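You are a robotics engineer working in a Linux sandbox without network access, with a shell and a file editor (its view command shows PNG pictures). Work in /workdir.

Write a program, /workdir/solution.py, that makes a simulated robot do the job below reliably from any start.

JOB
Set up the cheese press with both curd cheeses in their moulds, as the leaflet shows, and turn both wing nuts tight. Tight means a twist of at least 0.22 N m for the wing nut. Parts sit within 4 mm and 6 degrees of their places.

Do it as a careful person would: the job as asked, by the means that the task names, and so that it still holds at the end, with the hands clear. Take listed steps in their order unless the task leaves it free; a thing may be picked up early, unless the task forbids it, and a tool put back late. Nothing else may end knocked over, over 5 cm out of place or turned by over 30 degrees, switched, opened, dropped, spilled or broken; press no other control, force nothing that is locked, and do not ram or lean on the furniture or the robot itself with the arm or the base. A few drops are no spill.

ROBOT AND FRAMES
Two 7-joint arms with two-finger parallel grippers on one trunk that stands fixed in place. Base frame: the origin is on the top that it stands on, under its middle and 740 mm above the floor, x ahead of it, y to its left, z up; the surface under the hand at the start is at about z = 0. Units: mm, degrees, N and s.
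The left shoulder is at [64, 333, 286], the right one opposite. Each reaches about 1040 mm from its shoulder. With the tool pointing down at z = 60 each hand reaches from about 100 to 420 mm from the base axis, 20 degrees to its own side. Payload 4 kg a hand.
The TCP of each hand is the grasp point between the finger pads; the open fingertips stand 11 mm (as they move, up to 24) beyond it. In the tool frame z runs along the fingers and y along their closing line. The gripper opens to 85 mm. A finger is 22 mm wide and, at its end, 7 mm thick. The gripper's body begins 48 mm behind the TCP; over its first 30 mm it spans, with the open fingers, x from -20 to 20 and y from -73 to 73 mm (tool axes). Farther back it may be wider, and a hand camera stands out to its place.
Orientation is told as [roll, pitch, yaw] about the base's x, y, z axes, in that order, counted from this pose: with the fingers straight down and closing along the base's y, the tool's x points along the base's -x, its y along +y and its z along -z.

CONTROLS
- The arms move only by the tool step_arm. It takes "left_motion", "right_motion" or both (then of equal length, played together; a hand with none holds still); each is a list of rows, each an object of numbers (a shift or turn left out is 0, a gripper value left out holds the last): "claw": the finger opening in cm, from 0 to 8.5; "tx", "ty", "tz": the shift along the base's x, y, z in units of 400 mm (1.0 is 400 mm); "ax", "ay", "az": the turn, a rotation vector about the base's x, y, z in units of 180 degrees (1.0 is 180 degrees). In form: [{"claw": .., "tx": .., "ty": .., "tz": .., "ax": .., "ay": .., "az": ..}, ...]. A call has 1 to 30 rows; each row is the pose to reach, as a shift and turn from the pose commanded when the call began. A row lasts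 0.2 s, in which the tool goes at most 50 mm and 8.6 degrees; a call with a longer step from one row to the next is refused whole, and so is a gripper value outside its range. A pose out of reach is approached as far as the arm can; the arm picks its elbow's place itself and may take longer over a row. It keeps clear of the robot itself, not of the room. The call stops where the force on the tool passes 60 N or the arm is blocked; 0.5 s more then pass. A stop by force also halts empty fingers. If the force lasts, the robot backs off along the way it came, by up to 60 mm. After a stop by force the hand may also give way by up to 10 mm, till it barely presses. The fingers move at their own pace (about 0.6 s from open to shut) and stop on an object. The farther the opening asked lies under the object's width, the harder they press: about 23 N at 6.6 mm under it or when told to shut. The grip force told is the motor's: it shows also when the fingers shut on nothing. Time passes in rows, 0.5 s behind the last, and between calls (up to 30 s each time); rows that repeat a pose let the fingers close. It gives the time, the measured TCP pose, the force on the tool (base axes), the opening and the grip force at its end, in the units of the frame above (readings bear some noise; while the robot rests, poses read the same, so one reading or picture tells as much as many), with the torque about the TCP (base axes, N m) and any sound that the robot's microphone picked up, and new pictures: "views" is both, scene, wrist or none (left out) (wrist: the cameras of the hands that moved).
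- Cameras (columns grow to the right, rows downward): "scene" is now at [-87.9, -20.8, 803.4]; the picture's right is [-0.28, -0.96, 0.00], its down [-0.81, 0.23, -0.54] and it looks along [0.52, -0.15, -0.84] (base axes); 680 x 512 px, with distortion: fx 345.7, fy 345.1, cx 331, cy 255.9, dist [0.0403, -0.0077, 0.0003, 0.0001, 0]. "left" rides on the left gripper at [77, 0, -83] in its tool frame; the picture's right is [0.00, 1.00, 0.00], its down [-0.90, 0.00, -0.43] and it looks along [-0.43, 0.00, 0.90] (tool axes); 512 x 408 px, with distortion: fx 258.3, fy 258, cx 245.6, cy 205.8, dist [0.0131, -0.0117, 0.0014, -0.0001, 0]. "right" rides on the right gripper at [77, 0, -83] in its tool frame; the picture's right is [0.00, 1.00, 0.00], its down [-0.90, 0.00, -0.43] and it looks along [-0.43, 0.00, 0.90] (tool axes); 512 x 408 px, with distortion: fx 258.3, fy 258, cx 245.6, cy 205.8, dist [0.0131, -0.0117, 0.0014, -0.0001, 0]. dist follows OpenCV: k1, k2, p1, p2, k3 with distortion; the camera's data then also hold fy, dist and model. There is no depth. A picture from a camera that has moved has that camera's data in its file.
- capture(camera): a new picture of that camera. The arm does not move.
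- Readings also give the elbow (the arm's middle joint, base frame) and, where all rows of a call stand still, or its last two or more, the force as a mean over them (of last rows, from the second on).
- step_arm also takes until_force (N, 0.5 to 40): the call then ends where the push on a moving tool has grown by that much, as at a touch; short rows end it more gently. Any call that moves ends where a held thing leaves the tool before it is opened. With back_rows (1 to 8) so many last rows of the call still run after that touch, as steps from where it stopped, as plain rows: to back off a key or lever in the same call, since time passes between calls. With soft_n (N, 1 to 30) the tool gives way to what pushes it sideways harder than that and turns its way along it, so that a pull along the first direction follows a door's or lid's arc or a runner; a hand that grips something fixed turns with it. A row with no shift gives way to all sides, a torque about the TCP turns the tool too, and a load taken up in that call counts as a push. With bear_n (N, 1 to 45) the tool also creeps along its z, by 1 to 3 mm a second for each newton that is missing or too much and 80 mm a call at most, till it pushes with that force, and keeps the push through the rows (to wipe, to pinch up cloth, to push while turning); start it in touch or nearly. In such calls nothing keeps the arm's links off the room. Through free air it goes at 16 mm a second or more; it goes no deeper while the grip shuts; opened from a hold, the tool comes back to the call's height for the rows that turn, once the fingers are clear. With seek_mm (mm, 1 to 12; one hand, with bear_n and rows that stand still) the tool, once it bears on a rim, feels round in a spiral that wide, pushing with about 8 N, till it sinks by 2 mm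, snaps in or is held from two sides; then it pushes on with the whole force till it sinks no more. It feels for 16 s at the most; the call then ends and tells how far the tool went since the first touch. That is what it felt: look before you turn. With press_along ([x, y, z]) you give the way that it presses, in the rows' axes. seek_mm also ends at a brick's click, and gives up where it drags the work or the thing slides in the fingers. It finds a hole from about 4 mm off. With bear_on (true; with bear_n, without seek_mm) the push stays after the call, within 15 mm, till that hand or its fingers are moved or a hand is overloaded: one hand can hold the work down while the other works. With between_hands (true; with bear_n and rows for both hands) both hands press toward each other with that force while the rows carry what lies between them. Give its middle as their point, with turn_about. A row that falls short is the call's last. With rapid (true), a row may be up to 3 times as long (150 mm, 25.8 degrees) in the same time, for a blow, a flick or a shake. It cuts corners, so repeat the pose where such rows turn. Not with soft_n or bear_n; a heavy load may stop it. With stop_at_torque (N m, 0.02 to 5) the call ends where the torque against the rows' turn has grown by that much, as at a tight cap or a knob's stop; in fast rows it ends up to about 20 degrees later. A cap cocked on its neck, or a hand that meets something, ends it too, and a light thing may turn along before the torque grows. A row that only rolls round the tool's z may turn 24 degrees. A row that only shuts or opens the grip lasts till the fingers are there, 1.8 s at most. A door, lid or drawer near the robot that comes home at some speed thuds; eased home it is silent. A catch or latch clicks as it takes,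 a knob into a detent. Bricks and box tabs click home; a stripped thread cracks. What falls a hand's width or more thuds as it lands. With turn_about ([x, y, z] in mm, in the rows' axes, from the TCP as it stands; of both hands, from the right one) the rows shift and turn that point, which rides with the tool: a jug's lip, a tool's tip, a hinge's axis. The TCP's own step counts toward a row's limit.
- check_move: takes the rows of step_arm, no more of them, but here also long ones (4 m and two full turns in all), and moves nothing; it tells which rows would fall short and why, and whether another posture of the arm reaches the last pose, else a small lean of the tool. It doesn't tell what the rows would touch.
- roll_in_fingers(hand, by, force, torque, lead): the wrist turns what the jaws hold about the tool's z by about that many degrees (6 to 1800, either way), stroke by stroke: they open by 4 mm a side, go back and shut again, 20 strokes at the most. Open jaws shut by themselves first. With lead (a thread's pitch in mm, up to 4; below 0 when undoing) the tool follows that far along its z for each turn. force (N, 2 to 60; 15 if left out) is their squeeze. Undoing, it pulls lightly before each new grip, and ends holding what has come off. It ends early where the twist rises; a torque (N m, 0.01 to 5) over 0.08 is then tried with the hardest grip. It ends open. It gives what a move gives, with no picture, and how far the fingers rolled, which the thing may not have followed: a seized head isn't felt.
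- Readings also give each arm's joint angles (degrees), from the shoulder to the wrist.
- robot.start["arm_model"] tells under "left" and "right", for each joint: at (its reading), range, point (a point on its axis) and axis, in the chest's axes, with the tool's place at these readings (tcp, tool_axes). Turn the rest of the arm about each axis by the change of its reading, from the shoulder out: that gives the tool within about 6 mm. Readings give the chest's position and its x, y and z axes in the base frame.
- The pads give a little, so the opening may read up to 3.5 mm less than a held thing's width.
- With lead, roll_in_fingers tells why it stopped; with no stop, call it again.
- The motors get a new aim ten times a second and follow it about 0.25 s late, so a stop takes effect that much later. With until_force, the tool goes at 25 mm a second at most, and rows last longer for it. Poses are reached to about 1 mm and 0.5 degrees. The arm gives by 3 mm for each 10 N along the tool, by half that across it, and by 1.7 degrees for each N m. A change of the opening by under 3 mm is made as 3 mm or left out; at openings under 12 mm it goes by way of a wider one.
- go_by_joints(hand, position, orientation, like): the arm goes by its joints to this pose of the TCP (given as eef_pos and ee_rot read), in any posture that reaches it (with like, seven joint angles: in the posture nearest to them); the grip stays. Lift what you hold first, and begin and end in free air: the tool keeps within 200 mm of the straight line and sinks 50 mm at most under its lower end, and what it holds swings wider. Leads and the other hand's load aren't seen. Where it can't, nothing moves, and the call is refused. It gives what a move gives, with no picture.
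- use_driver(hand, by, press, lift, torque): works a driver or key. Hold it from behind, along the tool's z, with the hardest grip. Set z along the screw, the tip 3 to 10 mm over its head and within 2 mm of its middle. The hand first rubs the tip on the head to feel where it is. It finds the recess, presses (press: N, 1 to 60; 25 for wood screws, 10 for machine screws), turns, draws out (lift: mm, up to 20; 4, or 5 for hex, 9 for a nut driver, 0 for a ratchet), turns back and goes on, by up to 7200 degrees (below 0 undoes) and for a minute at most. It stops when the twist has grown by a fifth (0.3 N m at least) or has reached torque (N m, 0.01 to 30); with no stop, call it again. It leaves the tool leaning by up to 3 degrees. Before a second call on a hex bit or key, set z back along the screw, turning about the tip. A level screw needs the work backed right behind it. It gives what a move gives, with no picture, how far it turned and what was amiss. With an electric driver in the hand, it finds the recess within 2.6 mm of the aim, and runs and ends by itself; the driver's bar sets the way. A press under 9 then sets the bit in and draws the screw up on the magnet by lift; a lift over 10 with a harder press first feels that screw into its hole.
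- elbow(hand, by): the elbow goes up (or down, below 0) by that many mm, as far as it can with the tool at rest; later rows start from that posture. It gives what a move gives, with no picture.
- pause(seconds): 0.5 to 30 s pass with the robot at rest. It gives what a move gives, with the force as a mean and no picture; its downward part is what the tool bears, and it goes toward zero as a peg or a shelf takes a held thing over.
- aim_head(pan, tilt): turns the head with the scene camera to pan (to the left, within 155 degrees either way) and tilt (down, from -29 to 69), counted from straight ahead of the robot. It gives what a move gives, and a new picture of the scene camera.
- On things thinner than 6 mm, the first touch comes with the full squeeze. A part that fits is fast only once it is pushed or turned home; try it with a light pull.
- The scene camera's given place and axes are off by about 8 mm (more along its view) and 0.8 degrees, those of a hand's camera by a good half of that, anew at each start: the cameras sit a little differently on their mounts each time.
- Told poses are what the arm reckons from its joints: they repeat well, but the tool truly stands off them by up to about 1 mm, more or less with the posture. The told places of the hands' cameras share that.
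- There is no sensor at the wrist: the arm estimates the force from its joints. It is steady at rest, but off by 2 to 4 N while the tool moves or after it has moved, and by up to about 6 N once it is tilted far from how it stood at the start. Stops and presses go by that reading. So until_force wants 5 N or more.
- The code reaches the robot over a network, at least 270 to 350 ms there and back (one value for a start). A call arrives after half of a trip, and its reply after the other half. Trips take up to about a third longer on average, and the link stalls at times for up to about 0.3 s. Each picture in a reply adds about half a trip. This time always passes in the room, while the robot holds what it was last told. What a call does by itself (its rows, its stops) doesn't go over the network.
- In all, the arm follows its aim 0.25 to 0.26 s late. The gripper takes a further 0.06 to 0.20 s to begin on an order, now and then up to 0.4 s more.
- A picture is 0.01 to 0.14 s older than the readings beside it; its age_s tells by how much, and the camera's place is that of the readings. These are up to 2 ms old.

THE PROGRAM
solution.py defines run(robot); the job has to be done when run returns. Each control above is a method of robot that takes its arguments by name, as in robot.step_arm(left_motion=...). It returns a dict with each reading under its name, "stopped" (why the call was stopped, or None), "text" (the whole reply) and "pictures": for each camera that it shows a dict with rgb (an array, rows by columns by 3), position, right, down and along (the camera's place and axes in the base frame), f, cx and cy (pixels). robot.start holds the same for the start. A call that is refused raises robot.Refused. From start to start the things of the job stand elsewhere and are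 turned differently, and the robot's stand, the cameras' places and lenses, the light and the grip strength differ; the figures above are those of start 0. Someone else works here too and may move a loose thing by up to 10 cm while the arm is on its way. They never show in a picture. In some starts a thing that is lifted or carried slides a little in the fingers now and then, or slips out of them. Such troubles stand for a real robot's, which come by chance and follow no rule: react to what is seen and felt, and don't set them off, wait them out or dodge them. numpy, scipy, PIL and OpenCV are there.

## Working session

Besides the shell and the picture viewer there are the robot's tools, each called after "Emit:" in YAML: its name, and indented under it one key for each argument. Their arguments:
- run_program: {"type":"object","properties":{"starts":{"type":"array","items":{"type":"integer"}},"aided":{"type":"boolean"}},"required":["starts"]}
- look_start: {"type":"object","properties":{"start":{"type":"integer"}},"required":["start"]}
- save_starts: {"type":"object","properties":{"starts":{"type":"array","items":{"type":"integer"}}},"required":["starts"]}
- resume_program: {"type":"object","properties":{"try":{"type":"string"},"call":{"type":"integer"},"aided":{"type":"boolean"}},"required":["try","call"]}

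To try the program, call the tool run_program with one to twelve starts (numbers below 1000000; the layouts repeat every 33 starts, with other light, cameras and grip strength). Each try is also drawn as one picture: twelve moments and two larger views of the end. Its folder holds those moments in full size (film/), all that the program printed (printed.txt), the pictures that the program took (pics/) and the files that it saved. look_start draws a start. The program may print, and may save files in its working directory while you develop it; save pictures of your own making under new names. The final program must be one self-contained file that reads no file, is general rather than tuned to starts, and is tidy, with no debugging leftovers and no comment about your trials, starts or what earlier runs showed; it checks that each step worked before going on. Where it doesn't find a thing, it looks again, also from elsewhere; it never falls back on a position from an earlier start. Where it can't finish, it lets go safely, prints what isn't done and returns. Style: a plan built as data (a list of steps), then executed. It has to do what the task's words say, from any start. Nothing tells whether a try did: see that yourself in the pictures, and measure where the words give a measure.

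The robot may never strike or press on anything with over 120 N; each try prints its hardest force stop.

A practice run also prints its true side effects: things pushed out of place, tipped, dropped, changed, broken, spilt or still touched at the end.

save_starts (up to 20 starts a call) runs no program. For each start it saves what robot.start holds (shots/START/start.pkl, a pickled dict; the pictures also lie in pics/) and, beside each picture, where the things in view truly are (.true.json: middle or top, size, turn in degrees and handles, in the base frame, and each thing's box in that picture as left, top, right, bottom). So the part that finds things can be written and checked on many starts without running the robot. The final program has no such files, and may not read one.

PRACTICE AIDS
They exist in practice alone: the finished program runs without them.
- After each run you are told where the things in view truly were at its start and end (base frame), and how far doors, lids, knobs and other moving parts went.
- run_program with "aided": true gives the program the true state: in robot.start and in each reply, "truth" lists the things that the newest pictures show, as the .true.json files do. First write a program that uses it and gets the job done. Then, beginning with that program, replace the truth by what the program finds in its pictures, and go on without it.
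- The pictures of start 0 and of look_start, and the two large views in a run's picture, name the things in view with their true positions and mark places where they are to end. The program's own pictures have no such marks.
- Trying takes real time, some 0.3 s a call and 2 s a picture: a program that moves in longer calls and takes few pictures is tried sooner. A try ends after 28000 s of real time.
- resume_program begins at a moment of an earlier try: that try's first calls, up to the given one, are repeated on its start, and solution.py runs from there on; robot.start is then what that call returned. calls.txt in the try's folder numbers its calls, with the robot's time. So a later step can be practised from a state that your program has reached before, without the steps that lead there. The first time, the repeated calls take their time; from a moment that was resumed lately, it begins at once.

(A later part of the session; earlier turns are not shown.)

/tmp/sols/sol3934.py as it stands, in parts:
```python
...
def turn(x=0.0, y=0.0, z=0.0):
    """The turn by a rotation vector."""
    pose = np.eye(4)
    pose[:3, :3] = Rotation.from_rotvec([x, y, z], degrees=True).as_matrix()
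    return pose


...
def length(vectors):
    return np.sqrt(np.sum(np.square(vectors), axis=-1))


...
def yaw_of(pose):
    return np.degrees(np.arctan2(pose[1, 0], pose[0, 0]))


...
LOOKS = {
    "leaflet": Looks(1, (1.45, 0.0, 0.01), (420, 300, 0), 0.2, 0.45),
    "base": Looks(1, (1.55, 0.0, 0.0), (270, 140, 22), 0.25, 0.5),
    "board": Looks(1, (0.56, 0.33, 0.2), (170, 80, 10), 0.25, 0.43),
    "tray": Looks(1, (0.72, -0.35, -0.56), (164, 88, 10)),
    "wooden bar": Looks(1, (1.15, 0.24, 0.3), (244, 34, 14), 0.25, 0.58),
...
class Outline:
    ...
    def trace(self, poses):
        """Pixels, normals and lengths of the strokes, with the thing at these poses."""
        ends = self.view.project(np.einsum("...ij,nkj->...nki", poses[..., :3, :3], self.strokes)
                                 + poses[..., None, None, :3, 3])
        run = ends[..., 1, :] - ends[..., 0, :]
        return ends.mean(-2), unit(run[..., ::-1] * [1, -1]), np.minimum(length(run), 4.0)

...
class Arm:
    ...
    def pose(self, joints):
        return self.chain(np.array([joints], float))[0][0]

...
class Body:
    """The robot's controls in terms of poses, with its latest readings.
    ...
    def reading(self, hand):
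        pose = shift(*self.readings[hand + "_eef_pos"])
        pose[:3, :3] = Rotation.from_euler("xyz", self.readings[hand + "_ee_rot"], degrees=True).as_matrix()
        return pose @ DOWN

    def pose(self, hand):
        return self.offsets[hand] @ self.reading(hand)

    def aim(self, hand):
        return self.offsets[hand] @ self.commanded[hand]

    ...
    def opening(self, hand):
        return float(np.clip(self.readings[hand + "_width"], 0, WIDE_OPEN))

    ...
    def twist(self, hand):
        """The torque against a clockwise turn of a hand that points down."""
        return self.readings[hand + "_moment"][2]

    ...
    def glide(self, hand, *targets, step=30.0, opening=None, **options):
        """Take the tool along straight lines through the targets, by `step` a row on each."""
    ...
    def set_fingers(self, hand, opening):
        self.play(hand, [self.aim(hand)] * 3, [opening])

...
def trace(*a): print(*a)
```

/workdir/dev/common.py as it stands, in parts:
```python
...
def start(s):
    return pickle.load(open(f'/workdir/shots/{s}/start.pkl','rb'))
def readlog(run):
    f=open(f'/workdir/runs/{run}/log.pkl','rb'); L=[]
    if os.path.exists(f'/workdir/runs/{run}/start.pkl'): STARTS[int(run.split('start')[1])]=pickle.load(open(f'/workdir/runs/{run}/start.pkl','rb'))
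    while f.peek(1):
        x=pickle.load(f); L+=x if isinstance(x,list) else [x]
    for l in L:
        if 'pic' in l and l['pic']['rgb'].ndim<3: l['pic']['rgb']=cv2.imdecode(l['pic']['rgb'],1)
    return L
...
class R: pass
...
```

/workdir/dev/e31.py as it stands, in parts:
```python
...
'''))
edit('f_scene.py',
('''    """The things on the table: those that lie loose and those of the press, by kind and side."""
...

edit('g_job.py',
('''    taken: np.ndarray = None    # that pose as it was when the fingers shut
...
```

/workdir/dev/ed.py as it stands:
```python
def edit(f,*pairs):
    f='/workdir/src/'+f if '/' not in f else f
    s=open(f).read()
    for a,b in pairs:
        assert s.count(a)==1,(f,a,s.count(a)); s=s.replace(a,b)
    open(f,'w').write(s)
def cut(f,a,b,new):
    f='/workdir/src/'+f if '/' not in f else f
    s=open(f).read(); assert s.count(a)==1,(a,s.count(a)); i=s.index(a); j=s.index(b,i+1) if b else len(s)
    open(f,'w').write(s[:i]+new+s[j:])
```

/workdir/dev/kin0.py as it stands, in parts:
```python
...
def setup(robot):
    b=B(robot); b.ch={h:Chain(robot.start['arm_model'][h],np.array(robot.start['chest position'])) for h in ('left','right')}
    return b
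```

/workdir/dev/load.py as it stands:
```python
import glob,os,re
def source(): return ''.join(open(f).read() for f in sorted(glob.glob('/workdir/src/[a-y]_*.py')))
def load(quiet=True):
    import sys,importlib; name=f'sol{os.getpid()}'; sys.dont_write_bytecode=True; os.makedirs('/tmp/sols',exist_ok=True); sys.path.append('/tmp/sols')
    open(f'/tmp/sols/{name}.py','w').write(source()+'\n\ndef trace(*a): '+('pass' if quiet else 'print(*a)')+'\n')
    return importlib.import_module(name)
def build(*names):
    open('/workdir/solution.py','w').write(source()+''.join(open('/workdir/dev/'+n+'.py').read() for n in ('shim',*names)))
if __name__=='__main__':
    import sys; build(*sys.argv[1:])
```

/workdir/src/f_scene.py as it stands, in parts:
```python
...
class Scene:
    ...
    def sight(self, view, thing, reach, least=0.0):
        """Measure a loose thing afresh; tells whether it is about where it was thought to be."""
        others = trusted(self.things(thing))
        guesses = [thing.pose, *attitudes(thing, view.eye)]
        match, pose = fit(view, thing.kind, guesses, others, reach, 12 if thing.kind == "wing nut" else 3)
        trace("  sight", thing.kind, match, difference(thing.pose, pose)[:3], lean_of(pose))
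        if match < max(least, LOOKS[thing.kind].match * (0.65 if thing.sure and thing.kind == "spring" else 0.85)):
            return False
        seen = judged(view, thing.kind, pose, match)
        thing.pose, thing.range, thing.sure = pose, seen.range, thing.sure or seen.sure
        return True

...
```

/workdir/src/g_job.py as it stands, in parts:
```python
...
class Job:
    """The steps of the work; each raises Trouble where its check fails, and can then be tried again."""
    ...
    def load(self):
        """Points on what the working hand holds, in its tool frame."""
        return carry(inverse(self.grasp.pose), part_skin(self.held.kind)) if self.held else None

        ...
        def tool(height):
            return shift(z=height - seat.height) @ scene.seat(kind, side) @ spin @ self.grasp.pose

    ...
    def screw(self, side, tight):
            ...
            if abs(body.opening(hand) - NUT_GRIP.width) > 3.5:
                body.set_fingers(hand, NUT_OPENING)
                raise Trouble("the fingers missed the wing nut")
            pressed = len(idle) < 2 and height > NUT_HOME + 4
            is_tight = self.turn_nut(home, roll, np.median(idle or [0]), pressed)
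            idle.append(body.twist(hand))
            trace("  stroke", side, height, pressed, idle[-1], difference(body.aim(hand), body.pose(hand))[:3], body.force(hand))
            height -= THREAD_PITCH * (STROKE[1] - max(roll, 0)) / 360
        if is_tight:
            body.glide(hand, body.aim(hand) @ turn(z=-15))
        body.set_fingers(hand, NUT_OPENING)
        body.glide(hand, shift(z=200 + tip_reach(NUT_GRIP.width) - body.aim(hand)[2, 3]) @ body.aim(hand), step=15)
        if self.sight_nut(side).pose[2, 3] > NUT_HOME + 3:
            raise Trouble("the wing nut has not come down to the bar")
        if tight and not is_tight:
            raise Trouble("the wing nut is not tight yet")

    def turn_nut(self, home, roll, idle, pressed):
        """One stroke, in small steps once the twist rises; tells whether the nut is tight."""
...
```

```bash
cd /workdir/dev; cat > c75.py <<'E'
from common import *; from load import load; import re,glob,sys
S=load()
for d in sorted(glob.glob('/workdir/runs/0[2-4]*_start*/trace.txt')):
    run=d.split('/')[-2]
    T=open(d).read().splitlines()
    if not any('SCREW' in l for l in T): continue
    try: st=pickle.load(open(f'/workdir/runs/{run}/start.pkl','rb'))
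    except Exception: continue
    if 'arm_model' not in st: continue
    r=R(); r.start=st; b=S.Body(r); out=[]; cur=None
    for l in T:
        w=l.split()
        if len(w)<2: continue
        if w[1]=='SCREW':
            j=np.array(re.findall(r'-?\d+\.?\d*',l[l.index('['):]),float); tool=b.arms[w[3]].pose(j)
            cur=dict(side=w[2],yaw=S.yaw_of(tool@S.turn(z=15)@S.DOWN),before=last,roll=None)
        elif w[1]=='turn' and cur:
            nums=re.findall(r'-?\d+\.\d+',l[:l.index('[')]); cur['roll'],cur['tw']=float(nums[-4]),float(nums[-3])
        elif w[1]=='nut':
            last=float(w[-1])
            if cur and cur['roll'] is not None:
                lag=(cur['roll']-(cur['yaw']-last)+60)%180-60
                out.append(f"{cur['side']}:{'T' if cur['tw']>0.6 else 'f'}{lag:5.0f}"); cur=None
    print(run,'  '.join(out))
E
python3 c75.py
```

```text
020_start100 -1:f  -23  1:T   36  -1:T   30  1:T   32
020_start101 -1:f  -23  1:T   32  -1:T   29  1:T   30
020_start102 -1:f  -23  1:T   33  -1:T   30  1:T   33
020_start103 -1:f  -22  1:T   36  -1:T   29  1:T   32
020_start104 -1:f  -22  1:T   32  -1:T   37  1:T   30
020_start105 -1:f  -24  1:T   30  -1:T   30  1:T   30
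020_start106 -1:f  -21  1:T   34  -1:T   32  1:T   34
020_start107 -1:f  -23  1:T   33  -1:T   40  1:T   32
020_start109 -1:f  -23  1:T   34  -1:T   32  1:T   33
023_start110 -1:f  -23  1:T   31  -1:T   33  1:T   30
023_start111 -1:f  -23  1:T   29  -1:T   29  1:T   29
023_start112 -1:f  -23  1:T   30  -1:T   33  1:T   28
023_start113 -1:f  -23  1:T   26  -1:T   31  1:T   30
023_start114 -1:f  -23  1:T   31  -1:T   35  1:T   29
023_start116 -1:f  -22  1:T   35  -1:T   29  1:T   30
023_start117 -1:f  -23  1:T   38  -1:T   30  1:T   31
023_start118 -1:f  -23  1:T   29  -1:T   31  1:T   30
023_start119 -1:f  -24  1:T   31  -1:T   31  1:T   31
023_start120 -1:f  -22  1:T   27  -1:T   33  1:T   28
024_start121 -1:f  -23  1:T   31  -1:T   37  1:T   31
024_start122 -1:f  -23  1:T   32  -1:T   32  1:T   29
024_start123 -1:f  -23  1:T   32  -1:T   34  1:T   28
024_start124 -1:f  -22  1:T   31  -1:T   31  1:T   29
024_start125 -1:f  -21  1:T   31  -1:T   36  1:T   30
024_start126 -1:f  -22  1:T   30  -1:T   34  1:T   30
024_start127 -1:f  -23  1:T   32  -1:T   33  1:T   30
024_start128 -1:f  -23  1:T   32  -1:T   34  1:T   28
024_start129 -1:f  -24  1:T   31  -1:T   37  1:T   30
024_start130 -1:f  -23  1:T   33  -1:T   32  1:T   31
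024_start131 -1:f  -23  1:T   31  -1:T   31  1:T   41
024_start148 -1:f  -23  1:T   31  -1:T   29  1:T   31
026_start111 -1:f  -23  1:T   31  -1:T   31  1:T   31
026_start120 -1:f  -23  1:T   31  -1:T   36  1:T   29
026_start129 -1:f  -22  1:T   35  -1:T   30  1:T   34
026_start148 -1:f  -22  1:T   37  -1:T   31  1:T   33
028_start125 -1:f  -23  1:T   29  -1:T   34  1:T   30
028_start127 -1:f  -23  1:T   35  -1:T   33  1:T   35
035_start212 -1:f  -23  1:T   30  -1:T   37  1:T   30
035_start214 -1:f  -22  1:T   34  -1:T   28  1:T   33
035_start220 -1:f  -25  1:T   33  -1:T   32  1:T   31
039_start220 -1:f  -24  1:T   33  -1:T   30  1:T   30
039_start225 -1:f  -22  1:T   34  -1:T   32  1:T   33
039_start228 -1:f  -24  1:T   33  -1:T   31  1:T   30
039_start231 -1:f  -23  1:T   31  -1:T   35  1:T   30
041_start241 -1:f  -22  1:T   36  -1:T   37  1:T   32
043_start241 -1:f  -23  1:T   33  -1:T   35  1:T   31
043_start247 -1:f  -25  1:T   35  -1:T   31  1:T   32
043_start248 -1:f  -22  1:T   33  -1:T   32  1:T   32
```

```bash
cd /workdir/dev; cat t_spring.py; echo ------; cat t_drift.py; echo -----; grep -n "STEP" ../runs/043_start241/trace.txt | tail -6; grep -n "picture" ../runs/043_start241/trace.txt | tail -9; grep -n "tight" -B3 -A6 g_job_old.txt | head -90; grep -l "nut" *.py | head -40
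```

```text
def run(robot):
    print(list(robot.start['pictures']))
    mounts={'left':[4.84,1.59,-0.96,-0.17,-0.33,0.19],'right':[-4.74,0.94,-3.65,0.05,0.34,-0.07]}
    for hand in HANDS:
        pics=([robot.start['pictures'][hand]] if hand in robot.start['pictures'] else [])+[robot.capture(camera=hand)['pictures'][hand] for _ in range(2)]
        for p in pics:
            v=View(p,nudged(np.eye(4),np.array(mounts[hand])))
            if length(v.eye[:2]-(413,-475))<200:
                m,pose=fit(v,'spring',[flat(413,-475)],[],12); print(hand,v.eye,round(m,3),pose[:3,3])
                cv2.imwrite('spring.png',np.asarray(p['rgb'])[:,:,::-1])
------

def run(robot):
    job=Job(robot); body=job.body; hand='left'; job.hand=hand
    home=body.reading(hand)@turn(z=-STROKE[0])
    def show(tag):
        r=body.readings
        print(tag,f"{r['time']:.1f}",np.round(difference(body.aim(hand),body.pose(hand)),1),'F',body.force(hand),'J',body.joints(hand),'w',body.opening(hand),r.get('stopped'))
    print(robot.start['text'][:600])
    for k in range(7):
        job.turn_nut(home,STROKE[0],0,k==0); show('turn')
        if k<3: print(body.readings['text'][:260].replace('\n',' | '))
        roll=STROKE[0]
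        rolls = np.r_[STROKE[1], np.linspace(STROKE[1], roll, 16), roll, roll]
        body.play(hand, [home @ turn(z=angle) for angle in rolls], [NUT_OPENING] * 18 + [0]); show('back')
        if k<3: print(body.readings['text'][:260].replace('\n',' | '))
-----
589:839 STEP set the second wing nut in its place call 309
613:887 STEP turn the first wing nut down to the bar call 329
654:1062 STEP turn the second wing nut tight call 378
709:1283 STEP turn the first wing nut tight call 445
727:1331 STEP try the second wing nut again call 464
739:1352 STEP stand clear call 475
611:885 picture 106 call 328
615:899 picture 107 call 331
651:1062 picture 108 call 378
660:1081 picture 109 call 384
706:1283 picture 110 call 445
711:1289 picture 111 call 447
724:1331 picture 112 call 464
729:1336 picture 113 call 466
736:1352 picture 114 call 475
c13.py
c3.py
c35.py
c40.py
c41.py
c54.py
c6.py
c7.py
c73.py
c75.py
c8.py
col.py
collect.py
common.py
dims.py
drops2.py
drops3.py
drops4.py
dry.py
e30.py
e34.py
final_036.py
plan.py
r2.py
r3.py
r4.py
shim.py
t5.py
t_drift.py
x2.py
```

```bash
cd /workdir/dev; cat r4.py | head -60; echo ----; cat r3.py | head -50; echo; sed -n 1,25p shim.py; ls ../runs | head -40; grep -n "" ../runs/043_start241/calls.txt | sed -n 460,480p | cut -c1-200; for d in ../runs/00[89]* ../runs/01[0-4]*; do echo == $d; head -c 300 $d/printed.txt; done
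```

```text
EXTRA={'arm_model': {'left': {'at': [5.63, 18.59, -29.89, 83.5, 9.26, 80.34, 144.27], 'range': [[-175.0, 175.0], [-126.0, 126.0], [-175.0, 175.0], [2.0, 145.0], [-175.0, 175.0], [-117.0, 117.0], [-175.0, 175.0]], 'point': [[60.0, 330.0, -128.3], [60.5, 335.3, 0.0], [127.9, 335.1, 199.4], [191.1, 323.3, 399.9], [354.2, 198.0, 366.0], [438.9, 136.8, 348.3], [438.8, 136.6, 180.8]], 'axis': [[0.0, 0.0, -1.0], [0.0981, 0.9952, 0.0], [0.3172, -0.0313, 0.9478], [0.5552, 0.8164, -0.1588], [0.7998, -0.5764, -0.1673], [0.5847, 0.8113, -0.0002], [0.0003, -0.0004, -1.0]], 'slides': [False, False, False, False, False, False, False], 'tcp': [438.9, 136.5, 38.8], 'tool_axes': [[-1.0, 0.0009, -0.0003], [0.0009, 1.0, -0.0004], [0.0003, -0.0004, -1.0]]}, 'right': {'at': [-38.51, 29.45, -75.78, 81.22, 28.58, 90.63, 145.16], 'range': [[-175.0, 175.0], [-126.0, 126.0], [-175.0, 175.0], [2.0, 145.0], [-175.0, 175.0], [-117.0, 117.0], [-175.0, 175.0]], 'point': [[60.0, -330.0, -128.3], [56.7, -334.2, 0.0], [133.6, -403.6, 183.2], [211.3, -463.4, 369.5], [379.1, -339.7, 375.3], [465.9, -279.1, 376.8], [466.4, -278.9, 209.3]], 'axis': [[0.0, 0.0, 1.0], [0.6226, 0.7825, 0.0], [-0.3847, 0.3061, -0.8708], [-0.5077, 0.7177, 0.4766], [-0.8206, -0.5714, -0.0135], [-0.5714, 0.8206, -0.002], [-0.0032, 0.0001, 1.0]], 'slides': [False, False, False, False, False, False, False], 'tcp': [466.8, -279.0, 67.3], 'tool_axes': [[-1.0, -0.0002, -0.0032], [-0.0002, 1.0, -0.0001], [0.0032, -0.0001, -1.0]]}}}
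def run(robot):
    global JOB
    print([k for k in robot.start if 'left' not in k and 'right' not in k])
    robot.start.update(EXTRA)
    JOB=job=Job(robot); B=job.body; h='left'
    def show(tag,st=None,look=False):
        n=None; SND=[l for l in B.readings['text'].splitlines() if 'sound' in l or 'hear' in l or 'crack' in l]
        if look:
            B.look(h); n=[(t['centre'][2],t['yaw'],t['tilt']) for t in B.readings['truth'] if t['name']=='wing nut' and t['centre'][2]>50]
        print(tag,st and st[:70],B.pose(h)[:3,3],round(yaw_of(B.pose(h))),B.joints(h)[[2,6]],B.opening(h),B.squeeze(h),B.force(h),B.readings[h+'_moment'][2],n,SND)
    show('start',look=True)
    p=flat(477.3,-143,yaw_of(B.aim(h)@DOWN),168)@DOWN; B.glide(h,p)
    a=0
    for d in [20,40,40,30,10,10,5,5,3,3,3,3,3,3,3,3,3,3,3,4,4,4,4,5,5,5,5,5,5]:
        n=int(np.ceil(d/10)); rows=[p@turn(z=a+d*(i+1)/n) for i in range(n)]; a+=d
        st=B.play(h,rows+rows[-1:]*2)
        show(a,st,True)
    pickle.dump(LOG,open('log.pkl','wb'))
----

EXTRA={'arm_model': {'left': {'at': [5.63, 18.59, -29.89, 83.5, 9.26, 80.34, 144.27], 'range': [[-175.0, 175.0], [-126.0, 126.0], [-175.0, 175.0], [2.0, 145.0], [-175.0, 175.0], [-117.0, 117.0], [-175.0, 175.0]], 'point': [[60.0, 330.0, -128.3], [60.5, 335.3, 0.0], [127.9, 335.1, 199.4], [191.1, 323.3, 399.9], [354.2, 198.0, 366.0], [438.9, 136.8, 348.3], [438.8, 136.6, 180.8]], 'axis': [[0.0, 0.0, -1.0], [0.0981, 0.9952, 0.0], [0.3172, -0.0313, 0.9478], [0.5552, 0.8164, -0.1588], [0.7998, -0.5764, -0.1673], [0.5847, 0.8113, -0.0002], [0.0003, -0.0004, -1.0]], 'slides': [False, False, False, False, False, False, False], 'tcp': [438.9, 136.5, 38.8], 'tool_axes': [[-1.0, 0.0009, -0.0003], [0.0009, 1.0, -0.0004], [0.0003, -0.0004, -1.0]]}, 'right': {'at': [-38.51,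 29.45, -75.78, 81.22, 28.58, 90.63, 145.16], 'range': [[-175.0, 175.0], [-126.0, 126.0], [-175.0, 175.0], [2.0, 145.0], [-175.0, 175.0], [-117.0, 117.0], [-175.0, 175.0]], 'point': [[60.0, -330.0, -128.3], [56.7, -334.2, 0.0], [133.6, -403.6, 183.2], [211.3, -463.4, 369.5], [379.1, -339.7, 375.3], [465.9, -279.1, 376.8], [466.4, -278.9, 209.3]], 'axis': [[0.0, 0.0, 1.0], [0.6226, 0.7825, 0.0], [-0.3847, 0.3061, -0.8708], [-0.5077, 0.7177, 0.4766], [-0.8206, -0.5714, -0.0135], [-0.5714, 0.8206, -0.002], [-0.0032, 0.0001, 1.0]], 'slides': [False, False, False, False, False, False, False], 'tcp': [466.8, -279.0, 67.3], 'tool_axes': [[-1.0, -0.0002, -0.0032], [-0.0002, 1.0, -0.0001], [0.0032, -0.0001, -1.0]]}}}
def run(robot):
    global JOB
    print([k for k in robot.start if 'left' not in k and 'right' not in k])
    robot.start.update(EXTRA)
    JOB=job=Job(robot); B=job.body; h='left'
    def show(tag,st=None,look=False):
        n=None
        if look:
            B.look(h); n=[(t['centre'][2],t['yaw'],t['tilt']) for t in B.readings['truth'] if t['name'] in('wing nut','red top bar','wooden press bar') and t['centre'][2]>50]
        print(tag,st and st[:70],B.pose(h)[:3,3],round(yaw_of(B.pose(h))),B.joints(h)[[2,6]],B.opening(h),B.squeeze(h),B.force(h),B.readings[h+'_moment'][2],n,[l for l in B.readings['text'].split('\\n') if 'sound' in l or 'hear' in l])
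    show('start',look=True)
    print([t for t in B.readings['truth'] if t['name']=='wing nut'])
    p=flat(477,-143,yaw_of(B.aim(h)@DOWN),170.3)@DOWN; B.glide(h,p)
    for k in range(22):
        p=B.aim(h); rows=[shift(z=-0.625*(i+1)/8)@p@turn(z=22.5*(i+1)) for i in range(8)]
        st=B.play(h,rows,stop_at_torque=0.4)
        show('turn',st,True)
        if st:
            B.call('pause',seconds=1); show('pause')
            q=B.aim(h); show('ease',B.play(h,[q@turn(z=-15)]),True)
            stops=globals().get('STOPS',0)+1; globals()['STOPS']=stops
            if stops>2: break
        B.set_fingers(h,62); q=B.aim(h)
        B.glide(h,shift(z=-0.625)@p if not st else q@turn(z=-90),*([q@turn(z=-170)] if st else [])) if st else B.play(h,[q@turn(z=-22.5*(i+1)) for i in range(8)])
        B.set_fingers(h,0)
        if st: show('shut')
    pickle.dump(LOG,open('log.pkl','wb'))



import pickle,traceback
np.set_printoptions(precision=2,suppress=True,linewidth=200)
JOB=None; TRACE=open('trace.txt','w')
def trace(*a):
    print(f"{JOB.body.readings['time']:.0f}" if JOB else '',*[f'{x:.2f}' if isinstance(x,(float,np.floating)) else np.array(x) if isinstance(x,list) else x for x in a],flush=True,file=TRACE)
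NAMES={'cheese press base':'base','whey tray':'tray','wooden press bar':'wooden bar','red top bar':'red bar','cheese mould':'mould','curd cheese':'cheese','wooden follower':'follower','press spring':'spring','wing nut':'wing nut','curd board':'board','cheese press leaflet':'leaflet'}
LOG=open('log.pkl','wb'); COUNT=[0,0]; CPU=[0]
_init,_look,_call,_run,_carry=Job.__init__,Body.look,Body.call,run,carry_out
def init(self,robot):
    global JOB
    _init(self,robot); JOB=self; pickle.dump({k:v for k,v in robot.start.items() if k!='pictures'},open('start.pkl','wb'))
def call(self,control,**a):
    import time
    t0=self.readings['time']; j0=self.joints(a['hand']) if control=='go_by_joints' else None; cpu=time.process_time()-CPU[0]
    try: r=_call(self,control,**a)
    except self.robot.Refused as e: trace('REFUSED',control,str(e)[:200]); raise
    finally: CPU[0]=time.process_time()
    COUNT[1]+=1
    if j0 is not None: trace('  swing',a['hand'],r['time']-t0-min(cpu,30),cpu,np.round(self.joints(a['hand'])-j0),'miss',np.round(self.joints(a['hand'])-a['like']),length(np.array(r[a['hand']+'_eef_pos'])-a['position']))
    for l in r.get('text','').splitlines():
        if any(w in l for w in('sound','hear','thud','crack','short')): trace('TEXT',COUNT[1],l[:150])
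    return r
def state():
003_start0
004_start1
005_start12
006_start12
006_start21
006_start27
007_start12
008_start12
008_start21
008_start27
009_start12
009_start21
009_start27
010_start21
011_start21
012_start21
013_start0
013_start1
013_start2
014_start0
014_start11
014_start2
014_start23
014_start25
014_start5
015_start11
015_start23
015_start25
015_start3
015_start4
015_start6
015_start7
015_start8
016_start10
016_start12
016_start17
016_start22
016_start9
017_start41
017_start46
460:460 1326.2 s step_arm
461:461 1327.5 s step_arm
462:462 1329.4 s step_arm
463:463 1331.1 s step_arm
464:464 1331.5 s capture
465:465 1335.8 s go_by_joints
466:466 1336.2 s capture
467:467 1339.6 s step_arm
468:468 1342.0 s step_arm
469:469 1344.1 s step_arm
470:470 1346.0 s step_arm
471:471 1347.2 s step_arm
472:472 1348.5 s step_arm
473:473 1350.4 s step_arm
474:474 1352.1 s step_arm
475:475 1352.5 s capture
476:476 1355.9 s go_by_joints
477:477 1358.6 s go_by_joints
478:478 1362.9 s go_by_joints
== ../runs/008_start12
0 PUT tray 0 left 3.96 0.00
13 look left [-0.1  -0.2   0.1  -0.13  0.13  0.01] [0.51 0.02 0.23]
13 picture 0
18 look left [-0.43 -0.36 -0.71  0.    0.14 -0.03] [0.22 0.27 0.01]
18 picture 1
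25 look left [-0.48 -0.05 -0.4  -0.02  0.23  0.14] [ 0.28  0.41 -0.04]
25 picture 2
31 look left [-0.38  0.1  == ../runs/008_start21
0 PUT tray 0 right 3.38 0.00
10 look right [ 0.13 -0.53  0.4   0.05 -0.08  0.02] [-0.31  0.16 -0.22]
10 picture 0
15 look right [ 0.19 -0.01  0.    0.08  0.03  0.08] [-0.96  0.3  -0.81]
15 picture 1
21 look right [0.18 0.09 0.12 0.1  0.08 0.14] [-0.82  0.36 -0.19]
21 picture 2
28 look right [-0.17  == ../runs/008_start27
0 PUT tray 0 left 3.20 0.00
8 look left [-0.31 -0.32  0.2   0.26  0.07  0.08] [ 0.15  0.21 -0.45]
8 picture 0
14 look left [-0.06  0.1   0.27  0.    0.16 -0.19] [ 0.19  0.56 -0.31]
14 picture 1
20 look left [ 0.04 -0.19 -0.36  0.02  0.06 -0.25] [ 0.1   0.43 -0.02]
20 picture 2
27 look left [ 0.16 -0== ../runs/009_start12
cheese the cheese is not where it was
wooden bar the wooden bar jams
b.put(kind,side); break
         ~~~~~~~^^^^^^^^^^^
  File "solution.py", line 1171, in put
    self.place(side, self.pick(part, plan))
    ~~~~~~~~~~^^^^^^^^^^^^^^^^^^^^^^^^^^^^^
  File "solution.py", line 1150, in place
    raise== ../runs/009_start21
wing nut nut on the post
y: job.put(kind,side); break
         ~~~~~~~^^^^^^^^^^^
  File "solution.py", line 1171, in put
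    self.place(side, self.pick(part, plan))
    ~~~~~~~~~~^^^^^^^^^^^^^^^^^^^^^^^^^^^^^
  File "solution.py", line 1148, in place
    raise Trouble("nut on the post")
<run_path>.== ../runs/009_start27
tray the tray is not where it was
mould the right arm was stopped: stopped (right hand): the held thing left the tool; the commanded pose is now the measured one
^^^^^^^^^^^^^^^^^^^^^^^^^^^^^^^^^^^^^^^^^^^^^^^^^^^^^^^
  File "solution.py", line 950, in travel
    raise Trouble(f"the {hand} arm was s== ../runs/010_start21
['stopped', 'text', 'time', 'chest position', 'chest axes', 'head pan, tilt', 'truth', 'pictures', 'arm_model']
start None [ 476.78 -144.15  181.1 ] 61 18.0 [-0.5  0.4  2.2] [-0.04, -0.19, -0.09] [([478.0, -143.0, 164.0], 72.0, 3)] []
level None [ 477.08 -143.05  180.6 ] 62 18.0 [0.2 1.1 0.1] [0.1, == ../runs/011_start21
['stopped', 'text', 'time', 'chest position', 'chest axes', 'head pan, tilt', 'truth', 'pictures', 'arm_model']
start None [ 476.69 -143.11  170.53] 16 [ 63.5 -40.2] 16.8 21.7 [1.2 0.1 1.2] -0.04 [(99.0, -5.0, 5), (137.0, -5.0, 5), (158.0, -141.0, 0)] []
[{'name': 'wing nut', 'centre': [468.0, 264.0== ../runs/012_start21
['stopped', 'text', 'time', 'chest position', 'chest axes', 'head pan, tilt', 'truth', 'pictures', 'arm_model']
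start None [ 476.79 -143.    168.25] 16 [ 63.9 -39.6] 16.8 21.7 [0.3 1.5 0.6] -0.1 [(155.0, -140.0, 0)] []
20 None [ 476.9  -142.84  168.3 ] -4 [ 59.8 -21.1] 16.8 21.9 [-2.5  2.3  0.9] -0.== ../runs/013_start0
set the first cheese in its place: the cheese is not where it was
set the first cheese in its place: the right arm was stopped: stopped in row 3 (right hand): the held thing left the tool; the commanded pose is now the measured one
set the first cheese in its place: the cheese is not where it was
se== ../runs/013_start1
set the first cheese in its place: the cheese is not where it was
set the second cheese in its place: the right arm was stopped: stopped (right hand): the held thing left the tool; the commanded pose is now the measured one
set the first wing nut in its place: the wing nut jams 7 mm over its seat
se== ../runs/013_start2
set the tray in its place: the right arm has no clear way
set the tray in its place: the right arm has no clear way
set the tray in its place: the right arm has no clear way
set the tray in its place: the right arm has no clear way
set the tray in its place: the right arm has no clear way
set the tr== ../runs/014_start0
The press is set up and both wing nuts are tight.
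== ../runs/014_start11
set the first follower in its place: the follower is not where it was
set the wooden bar in its place: the right arm has no clear way
set the wooden bar in its place: the right arm has no clear way
set the wooden bar in its place: the right arm has no clear way
set the wooden bar in its place: the r== ../runs/014_start2
The press is set up and both wing nuts are tight.
== ../runs/014_start23
set the first cheese in its place: the cheese is not where it was
set the second cheese in its place: the cheese is not where it was
set the second cheese in its place: the cheese is not where it was
set the second cheese in its place: the cheese is not where it was
set the second cheese in its plac== ../runs/014_start25
set the second cheese in its place: the cheese is not where it was
set the second cheese in its place: the cheese is not where it was
set the second cheese in its place: the cheese is not where it was
set the second cheese in its place: the cheese is not where it was
set the second cheese in its pla== ../runs/014_start5
set the red bar in its place: the press is not where it was
set the red bar in its place: the press is not where it was
set the red bar in its place: the press is not where it was
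The press is set up and both wing nuts are tight.
```

```bash
cd /workdir; cut -c1-170 runs/012_start21/printed.txt; tail -14 runs/011_start21/printed.txt | cut -c1-220
```

```text
['stopped', 'text', 'time', 'chest position', 'chest axes', 'head pan, tilt', 'truth', 'pictures', 'arm_model']
start None [ 476.79 -143.    168.25] 16 [ 63.9 -39.6] 16.8 21.7 [0.3 1.5 0.6] -0.1 [(155.0, -140.0, 0)] []
20 None [ 476.9  -142.84  168.3 ] -4 [ 59.8 -21.1] 16.8 21.9 [-2.5  2.3  0.9] -0.07 [(155.0, -160.0, 0)] []
60 None [ 476.97 -142.72  168.11] -44 [54.5 17.1] 16.8 21.5 [-2.1  2.   2.6] -0.03 [(155.0, 160.0, 0)] []
100 None [ 477.15 -142.6   168.03] -84 [47.6 54.7] 16.8 21.9 [-1.8  2.5  1.4] -0.08 [(155.0, 120.0, 0)] []
130 None [ 477.21 -142.61  167.88] -114 [40.5 81.9] 16.8 21.7 [1.  1.4 1.7] -0.23 [(155.0, 90.0, 0)] []
140 None [ 477.26 -142.74  167.76] -124 [39.7 91.5] 16.8 22.0 [-0.1  1.5  1.2] -0.12 [(155.0, 80.0, 0)] []
150 None [ 477.37 -142.66  167.74] -133 [ 37.3 100.3] 16.8 22.2 [-0.1  1.6  0.2] 0.09 [(155.0, 71.0, 0)] []
155 None [ 477.27 -142.75  167.76] -138 [ 36. 105.] 16.8 21.9 [0.3 1.5 0.6] 0.17 [(155.0, 68.0, 0)] []
160 None [ 477.29 -142.75  167.73] -143 [ 34.8 109.3] 16.8 21.6 [-0.3  1.   1.3] 0.16 [(155.0, 63.0, 0)] []
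163 None [ 477.29 -142.87  167.71] -146 [ 35.5 112.5] 17.2 21.9 [-0.9  1.4 -0.2] 0.13 [(155.0, 60.0, 0)] []
166 None [ 477.23 -142.89  167.7 ] -149 [ 34.8 115.2] 17.2 21.4 [-0.3  1.   0.1] 0.19 [(155.0, 59.0, 0)] []
169 None [ 477.43 -142.79  167.4 ] -151 [ 34.1 117.2] 18.0 21.9 [-0.3  0.7  0. ] 0.52 [(155.0, 59.0, 0)] []
172 None [ 477.61 -142.52  167.34] -154 [ 33.4 119.8] 19.6 22.2 [-0.6  0.2  1.2] 0.68 [(155.0, 59.0, 0)] []
175 None [ 477.29 -142.91  167.28] -157 [ 32.6 122.3] 21.2 21.8 [ 0.  -0.3  1.1] 0.78 [(155.0, 59.0, 0)] []
178 None [ 477.69 -142.41  167.32] -160 [ 31.9 124.8] 22.8 22.1 [0.5 0.6 1. ] 0.88 [(155.0, 59.0, 0)] []
181 None [ 477.29 -143.04  167.2 ] -163 [ 31.2 127.1] 24.8 21.6 [-0.8  1.6  0.4] 1.0 [(155.0, 59.0, 0)] []
184 None [ 477.31 -143.01  167.16] -165 [ 30.6 129.3] 26.4 22.2 [-1.   0.3  1. ] 1.23 [(155.0, 59.0, 0)] []
187 None [ 477.63 -142.61  167.34] -168 [ 29.9 132. ] 29.2 21.2 [ 0.6 -0.3  1.3] 1.5 [(155.0, 59.0, 0)] []
190 None [ 477.51 -142.82  167.19] -170 [ 30.3 134.4] 30.8 21.4 [-0.6  2.   2.7] 1.74 [(155.0, 59.0, 0)] []
193 None [ 477.33 -143.14  167.14] -173 [ 29.5 136.7] 33.6 22.0 [ 0.5 -0.8  0. ] 2.11 [(155.0, 59.0, 0)] []
197 None [ 476.19 -143.92  166.62] -178 [ 28.4 140.7] 36.0 21.9 [-2.1 -1.7 -2.1] 1.58 [(155.0, 56.0, 0)] []
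201 None [ 484.27 -139.43  170.68] 176 [ 27.  147.2] 29.6 21.8 [ 7.4  3.9 -5. ] 0.23 [(155.0, 56.0, 0)] []
205 None [ 485.05 -139.75  170.55] 172 [ 26.2 150.5] 30.0 22.2 [ 8.9  1.9 -4.4] 0.28 [(155.0, 56.0, 0)] []
209 None [ 485.93 -140.42  170.94] 168 [ 25.2 154.1] 30.4 22.0 [10.3  3.  -4.7] 0.22 [(155.0, 56.0, 0)] []
214 None [ 487.18 -141.11  170.99] 163 [ 25.9 159.6] 30.8 21.5 [13.7 -0.5 -5.9] 0.3 [(155.0, 56.0, 0)] []
219 None [ 487.94 -142.23  171.05] 158 [ 24.6 164.2] 31.2 21.5 [14.  -2.9 -6.6] 0.29 [(155.0, 56.0, 0)] []
224 None [ 487.12 -142.31  170.99] 153 [ 23.2 168.7] 31.2 21.4 [13.3 -3.4 -6.1] 0.17 [(155.0, 56.0, 0)] []
229 None [ 486.6  -142.65  171.22] 148 [ 21.9 173.2] 30.8 21.6 [13.1 -3.  -4.5] 0.19 [(155.0, 57.0, 0)] []
234 None [ 482.74 -148.25  172.96] 142 [ 14.6 175.4] 14.8 21.5 [10.8 -7.3 -3.8] -0.06 [(155.0, 57.0, 0)] []
239 None [ 483.09 -147.93  173.15] 137 [  2.8 175.5] 14.4 22.1 [10.2 -8.5 -4.2] -0.03 [(155.0, 58.0, 0)] []
turn None [ 477.99 -142.88  169.77] -164 [-66.9  89.7] 16.8 21.9 [-1.9  2.2  3. ] -0.01 [(99.0, -5.0, 5), (137.0, -5.0, 5), (157.0, -141.0, 0)] []
turn None [ 477.53 -142.92  168.59] -164 [-67.2  89.5] 16.8 21.5 [-2.7  0.5  1.2] -0.04 [(99.0, -5.0, 5), (137.0, -5.0, 5), (156.0, 39.0, 0)] []
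turn None [ 477.23 -142.93  168.14] -164 [-67.2  89.2] 16.8 21.3 [-1.7 -0.1  0.2] -0.09 [(99.0, -5.0, 5), (137.0, -5.0, 5), (155.0, -140.0, 0)] []
turn stopped in row 8 (left hand): the torque grew by the amount asked; the [ 478.11 -142.51  167.67] -150 [-58.6  78.6] 17.6 21.7 [-2.1  2.4  1.2] 0.25 [(99.0, -5.0, 5), (137.0, -5.0, 5), (155.0, 59.0, 0)] []
pause None [ 478.01 -142.51  167.67] -150 [-58.5  78.7] 17.6 22.6 [-0.1  2.5  0.8] 0.25 None []
ease None [ 476.96 -143.01  167.17] -136 [-48.1  68.3] 17.2 22.0 [0.7 0.9 0.7] -0.16 [(99.0, -5.0, 5), (137.0, -5.0, 5), (155.0, 59.0, 0)] []
shut None [ 477.66 -142.71  167.77] 34 [-14.5 -88.5] 16.8 21.7 [-0.5  2.1  1.5] -0.1 None []
turn stopped in row 1 (left hand): the torque grew by the amount asked; the [ 477.23 -143.01  167.46] 30 [-16.8 -85.5] 17.6 21.9 [0.1 0.8 0.4] 0.09 [(99.0, -5.0, 5), (137.0, -5.0, 5), (155.0, 59.0, 0)] []
pause None [ 477.23 -143.01  167.46] 30 [-16.9 -85.4] 17.6 21.7 [-0.4 -0.4  0.6] 0.1 None []
ease None [ 477.23 -142.9   167.05] 44 [ -6.2 -94.8] 17.2 21.6 [1.2 0.2 1.3] -0.42 [(99.0, -5.0, 5), (137.0, -5.0, 5), (155.0, 59.0, 0)] []
shut None [ 475.43 -142.2   167.45] 159 [ 100.2 -175.3] 46.0 22.2 [-0.6  3.   3.6] -0.26 None []
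turn stopped in row 4 (left hand): the held thing left the tool; the comman [ 477.18 -142.49  166.13] 84 [  54.4 -110.8] 16.8 22.0 [-0.5  1.8  1.3] -0.06 [(99.0, -5.0, 5), (137.0, -5.0, 5), (155.0, 66.0, 0)] []
pause None [ 477.18 -142.49  166.13] 84 [  54.4 -111. ] 16.8 22.2 [-0.5  0.7  1.1] -0.05 None []
ease None [ 477.08 -142.26  166.22] 99 [  64.8 -121.8] 16.8 21.8 [0.1 1.9 1. ] -0.35 [(99.0, -5.0, 5), (137.0, -5.0, 5), (155.0, 74.0, 0)] []
```

```bash
cd /workdir/dev; cat > c76.py <<'E'
from common import *; from load import load; import re,glob,sys
S=load(); rows=[]; names=[]
for d in sorted(glob.glob('/workdir/runs/0[2-4]*_start*/trace.txt')):
    run=d.split('/')[-2]
    T=open(d).read().splitlines()
    if not any('SCREW' in l for l in T): continue
    try: st=pickle.load(open(f'/workdir/runs/{run}/start.pkl','rb'))
    except Exception: continue
    if 'arm_model' not in st: continue
    r=R(); r.start=st; b=S.Body(r); cur=None; k=0
    grip=max(float(l.split()[-1]) for l in T if ' closed ' in l)
    for l in T:
        w=l.split()
        if len(w)<2: continue
        if w[1]=='SCREW':
            j=np.array(re.findall(r'-?\d+\.?\d*',l[l.index('['):]),float); tool=b.arms[w[3]].pose(j)
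            cur=dict(side=w[2],yaw=S.yaw_of(tool@S.turn(z=15)@S.DOWN),before=last,roll=None)
        elif w[1]=='turn' and cur:
            nums=re.findall(r'-?\d+\.\d+',l[:l.index('[')]); cur['roll'],cur['tw'],cur['op']=map(float,nums[-4:-1])
        elif w[1]=='nut':
            last=float(w[-1])
            if cur and cur['roll'] is not None:
                lag=(cur['roll']-(cur['yaw']-last)+60)%180-60; k+=1
                if cur['tw']>0.6: rows.append((lag,grip,cur['tw'],cur['op'],k,(cur['before']-last+90)%180-90)); names.append(run)
                cur=None
A=np.array(rows); X=np.c_[np.ones(len(A)),A[:,1:4]-A[:,1:4].mean(0)]
c=np.linalg.lstsq(X,A[:,0],rcond=None)[0]; print(c,np.std(A[:,0]-X@c),np.sqrt(np.diag(np.linalg.inv(X.T@X)))*np.std(A[:,0]-X@c))
for i in np.argsort(A[:,1]):
    if A[i,4]==4: print(names[i],A[i,1],'lags',A[i-2:i+1,0].round(),'retry gain',A[i,5].round(1))
E
python3 c76.py
```

```text
[3.18897121e+01 3.00521106e-02 2.05718162e+00 1.27029791e+00] 1.9971649297150904 [0.16643041 0.02763731 1.03956406 0.20572343]
020_start103 20.3 lags [36. 29. 32.] retry gain 0.9
020_start104 20.9 lags [32. 37. 30.] retry gain 0.7
020_start106 21.1 lags [34. 32. 34.] retry gain 1.1
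020_start100 22.3 lags [36. 30. 32.] retry gain -0.8
023_start119 24.1 lags [31. 31. 31.] retry gain 0.5
020_start107 24.2 lags [33. 40. 32.] retry gain 0.8
024_start131 24.4 lags [31. 31. 41.] retry gain 3.0
023_start118 25.2 lags [29. 31. 30.] retry gain 1.1
039_start225 25.4 lags [34. 32. 33.] retry gain 0.8
024_start123 27.0 lags [32. 34. 28.] retry gain 0.7
023_start117 27.0 lags [38. 30. 31.] retry gain 1.0
020_start102 27.4 lags [33. 30. 33.] retry gain 2.2
024_start148 27.9 lags [31. 29. 31.] retry gain -0.3
026_start148 28.5 lags [37. 31. 33.] retry gain 2.6
023_start114 28.8 lags [31. 35. 29.] retry gain 0.2
039_start231 30.1 lags [31. 35. 30.] retry gain 5.2
023_start116 31.3 lags [35. 29. 30.] retry gain 0.6
024_start121 32.2 lags [31. 37. 31.] retry gain 8.1
043_start248 32.2 lags [33. 32. 32.] retry gain 1.0
039_start228 33.2 lags [33. 31. 30.] retry gain 1.5
028_start125 33.8 lags [29. 34. 30.] retry gain 5.3
024_start129 33.9 lags [31. 37. 30.] retry gain 7.8
024_start125 33.9 lags [31. 36. 30.] retry gain 0.9
024_start124 34.0 lags [31. 31. 29.] retry gain 2.2
026_start129 34.2 lags [35. 30. 34.] retry gain 1.1
035_start214 36.1 lags [34. 28. 33.] retry gain 1.1
020_start109 36.2 lags [34. 32. 33.] retry gain 0.8
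024_start126 37.0 lags [30. 34. 30.] retry gain 0.8
024_start122 37.2 lags [32. 32. 29.] retry gain 4.9
023_start112 37.3 lags [30. 33. 28.] retry gain 1.5
023_start113 38.2 lags [26. 31. 30.] retry gain 0.4
024_start128 38.2 lags [32. 34. 28.] retry gain -1.3
020_start105 39.3 lags [30. 30. 30.] retry gain -0.9
023_start110 40.1 lags [31. 33. 30.] retry gain 0.6
024_start127 40.3 lags [32. 33. 30.] retry gain 1.2
028_start127 40.3 lags [35. 33. 35.] retry gain 0.7
035_start220 41.0 lags [33. 32. 31.] retry gain 0.1
024_start130 41.2 lags [33. 32. 31.] retry gain 3.3
039_start220 41.4 lags [33. 30. 30.] retry gain 0.7
043_start241 42.0 lags [33. 35. 31.] retry gain 3.3
023_start111 42.2 lags [29. 29. 29.] retry gain 5.2
041_start241 42.3 lags [36. 37. 32.] retry gain 10.7
026_start111 42.4 lags [31. 31. 31.] retry gain 1.8
043_start247 43.0 lags [35. 31. 32.] retry gain 6.8
020_start101 43.9 lags [32. 29. 30.] retry gain -0.3
023_start120 44.2 lags [27. 33. 28.] retry gain 11.6
035_start212 44.4 lags [30. 37. 30.] retry gain 8.5
026_start120 44.4 lags [31. 36. 29.] retry gain 2.1
```

```bash
cd /workdir/dev; cat > t_ease.py <<'E'

def run(robot):
    if 'arm_model' not in robot.start: print('no model')
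    job=Job(robot); B=job.body; h='left'; job.hand=h
    p0=B.reading(h)
    def show(tag,st=None):
        r=robot.capture(camera=h); B.readings.update(r)
        n=[(t['yaw'],t['centre'][2]) for t in r['truth'] if t['name']=='wing nut' and length(np.array(t['centre'][:2])-p0[:2,3])<20]
        b=[t['yaw'] for t in r['truth'] if t['name']=='cheese press base']
        print(tag,bool(st),round(yaw_of(B.pose(h)),1),B.opening(h),B.twist(h),n,b)
    def to(a,n=None,**k): 
        return B.glide(h,p0@turn(z=a),**k)
    show('start')
    show('ease',to(-15))
    B.set_fingers(h,60); show('open')
    for variant in (0,15,0,15,5):
        to(-45); B.set_fingers(h,0); show('shut')
        home=p0@turn(z=-100)
        t=job.turn_nut(home,55,0,False); show('tight',t)
        if variant: B.glide(h,B.aim(h)@turn(z=-variant)); show(f'ease{variant}')
        B.set_fingers(h,60); show('open')
E
python3 load.py t_ease
```

```text
(no output)
```

Emit:
resume_program:
  try: "043_start241"
  call: 471
  aided: true

```text
start 241: the program ran to its end; ended at 1415 s after 51 calls; force stops 0; side effects: none; picture: runs/044_start241/film.png
truly, at the start (base frame, mm): cheese press base middle [293.0, -167.0, 80.0], turned -86.0 degrees; whey tray middle [255.0, 110.0, 9.0], turned -90.0 degrees; wooden press bar middle [332.0, -446.0, 8.0], turned -92.0 degrees; red top bar middle [407.0, -302.0, 6.0], turned 91.0 degrees; cheese mould middle [441.0, -105.0, 24.0], turned -69.0 degrees; curd cheese middle [148.0, -171.0, 17.0], turned -22.0 degrees; wooden follower middle [471.0, 331.0, 14.0], turned -74.0 degrees; cheese mould middle [432.0, 179.0, 24.0], turned -4.0 degrees; curd cheese middle [423.0, -671.0, 17.0], turned -129.0 degrees; wooden follower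 middle [144.0, 241.0, 14.0], turned 152.0 degrees; press spring middle [413.0, -475.0, 12.0], turned -57.0 degrees; wing nut middle [412.0, 41.0, 9.0], turned 6.0 degrees; wing nut middle [125.0, 77.0, 9.0], turned 137.0 degrees; cheese press leaflet middle [595.0, -126.0, 133.0], turned -89.0 degrees; curd board middle [250.0, -415.0, 5.0], turned -90.0 degrees
truly, at the end (base frame, mm): cheese press base middle [293.0, -167.0, 80.0], turned -86.0 degrees; whey tray middle [293.0, -167.0, 33.0], turned 94.0 degrees; wooden press bar middle [293.0, -166.0, 102.0], turned -86.0 degrees; red top bar middle [294.0, -166.0, 139.0], turned 94.0 degrees; cheese mould middle [296.0, -209.0, 51.0], turned -64.0 degrees; wooden follower middle [297.0, -208.0, 79.0], turned -85.0 degrees; press spring middle [300.0, -267.0, 121.0], turned 85.0 degrees; cheese mould middle [291.0, -127.0, 52.0], turned 0.0 degrees; wooden follower middle [291.0, -127.0, 80.0], turned 126.0 degrees; press spring middle [286.0, -66.0, 122.0], turned 69.0 degrees; wing nut middle [286.0, -65.0, 155.0], turned 11.0 degrees; wing nut middle [300.0, -268.0, 154.0], turned -62.0 degrees; curd board middle [250.0, -415.0, 5.0], turned -90.0 degrees; cheese press leaflet middle [595.0, -126.0, 133.0], turned -89.0 degrees
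start False -91.9 17.8 0.89 [(-63.0, 154.0)] [-86.0]
ease False -79.3 16.6 -0.44 [(-60.0, 154.0)] [-86.0]
open False -78.5 60.3 -0.13 [(-60.0, 154.0)] [-86.0]
shut False -48.8 17.8 -0.06 [(-60.0, 154.0)] [-86.0]
tight True -92.2 17.8 1.16 [(-63.0, 154.0)] [-86.0]
open False -94.2 59.9 -0.1 [(-62.0, 154.0)] [-86.0]
shut False -47.8 17.0 -0.15 [(-62.0, 154.0)] [-86.0]
tight True -91.8 17.8 0.86 [(-63.0, 154.0)] [-86.0]
ease15 False -79.5 16.6 -0.48 [(-60.0, 154.0)] [-86.0]
open False -78.8 59.6 -0.14 [(-60.0, 154.0)] [-86.0]
shut False -48.2 17.8 -0.19 [(-60.0, 154.0)] [-86.0]
tight True -91.7 17.8 0.96 [(-63.0, 154.0)] [-86.0]
open False -93.6 59.9 -0.05 [(-62.0, 154.0)] [-86.0]
shut False -47.7 17.0 -0.13 [(-62.0, 154.0)] [-86.0]
tight True -91.9 17.8 0.94 [(-63.0, 154.0)] [-86.0]
ease15 False -79.6 16.6 -0.57 [(-60.0, 154.0)] [-86.0]
open False -78.9 60.3 -0.23 [(-60.0, 154.0)] [-86.0]
shut False -48.1 17.8 -0.18 [(-60.0, 154.0)] [-86.0]
tight True -91.1 17.0 0.75 [(-63.0, 154.0)] [-86.0]
ease5 False -87.7 16.6 -0.17 [(-62.0, 154.0)] [-86.0]
open False -87.6 59.9 -0.18 [(-62.0, 154.0)] [-86.0]
```

```bash
cd /workdir/dev; python3 - <<'E'
from ed import edit
edit('g_job.py',
("""        if is_tight:
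            body.glide(hand, body.aim(hand) @ turn(z=-15))
""",""))
edit('f_scene.py',
("""        if match < max(least, LOOKS[thing.kind].match * (0.65 if thing.sure and thing.kind == "spring" else 0.85)):
""","""        share = 0.65 if thing.sure and thing.kind == "spring" else 0.85     # thin wire shows faintly in some light
        if match < max(least, share * LOOKS[thing.kind].match):
"""))
E
python3 load.py; sed -n 778,835p ../src/g_job.py
```

```text
        """Turn a wing nut down its post by half turns: till it is just over the bar, or till it is tight."""
        body, planner = self.body, self.planner
        options = [(lanes[0].cost + 0.6 * (hand != self.hand), hand, lanes[0]) for hand in HANDS
                   for lanes in [planner.nut_lanes(hand, side)] if lanes]
        if not options:
            raise Trouble("no hand can turn the wing nut")
        _, hand, lane = min(options, key=first)
        yaw = yaw_of(lane.tools[-1] @ turn(z=-STROKE[1]) @ DOWN)
        self.use(hand)
        self.travel(hand, lane.joints)
        nut = self.sight_nut(side)
        trace("SCREW", side, hand, lane.cost, lane.joints)
        roll, height = (yaw - yaw_of(nut.pose) - STROKE[0]) % 180 + STROKE[0], nut.pose[2, 3]
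        body.glide(hand, planner.nut_tool(side, yaw, 200) @ turn(z=roll), opening=NUT_OPENING)
        idle, is_tight = [], False
        while not is_tight and height > NUT_HOME + (-4 if tight else 1.0):
            home = planner.nut_tool(side, yaw, max(NUT_HOME + 4, height + 2.5))
            if idle:
                roll = STROKE[0]
                rolls = np.r_[STROKE[1], np.linspace(STROKE[1], roll, 16), roll]
                body.play(hand, [home @ turn(z=angle) for angle in rolls], [NUT_OPENING])
                body.true_up(hand)
            body.glide(hand, home @ turn(z=roll), step=8)
            body.set_fingers(hand, 0)
            if abs(body.opening(hand) - NUT_GRIP.width) > 3.5:
                body.set_fingers(hand, NUT_OPENING)
                raise Trouble("the fingers missed the wing nut")
            pressed = len(idle) < 2 and height > NUT_HOME + 4
            is_tight = self.turn_nut(home, roll, np.median(idle or [0]), pressed)
            idle.append(body.twist(hand))
            trace("  stroke", side, height, pressed, idle[-1], difference(body.aim(hand), body.pose(hand))[:3], body.force(hand))
            height -= THREAD_PITCH * (STROKE[1] - max(roll, 0)) / 360
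        body.set_fingers(hand, NUT_OPENING)
        body.glide(hand, shift(z=200 + tip_reach(NUT_GRIP.width) - body.aim(hand)[2, 3]) @ body.aim(hand), step=15)
        if self.sight_nut(side).pose[2, 3] > NUT_HOME + 3:
            raise Trouble("the wing nut has not come down to the bar")
        if tight and not is_tight:
            raise Trouble("the wing nut is not tight yet")

    def turn_nut(self, home, roll, idle, pressed):
        """One stroke, in small steps once the twist rises; tells whether the nut is tight."""
        body, hand, careful = self.body, self.hand, 0
        while roll < STROKE[1] - 1:
            goal = roll + 3 if careful else STROKE[1]
            rolls = np.linspace(roll, goal, int((goal - roll) / 9) + 2)[1:]
            options = {"bear_n": 5} if pressed and not careful else {}
            stopped = body.play(hand, [home @ turn(z=angle) for angle in rolls],
                                stop_at_torque=1.0 if careful else 0.55, **options)
            roll = goal + (yaw_of(inverse(home @ turn(z=goal)) @ body.aim(hand)) - 10) % -360 + 10 if stopped else goal
            twist = body.twist(hand) - np.clip(idle, 0, 0.2)
            trace("  turn", stopped and stopped[:60], roll, body.twist(hand), body.opening(hand), body.pose(hand)[2, 3], body.force(hand), body.joints(hand)[[2, 6]])
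            if twist > TIGHT or careful and stopped:
                return True
            careful = 10 if stopped else max(careful - 1, 0)
        return False

    def stand_clear(self):
        """Leave whatever is held on the table, and take both hands away."""
```

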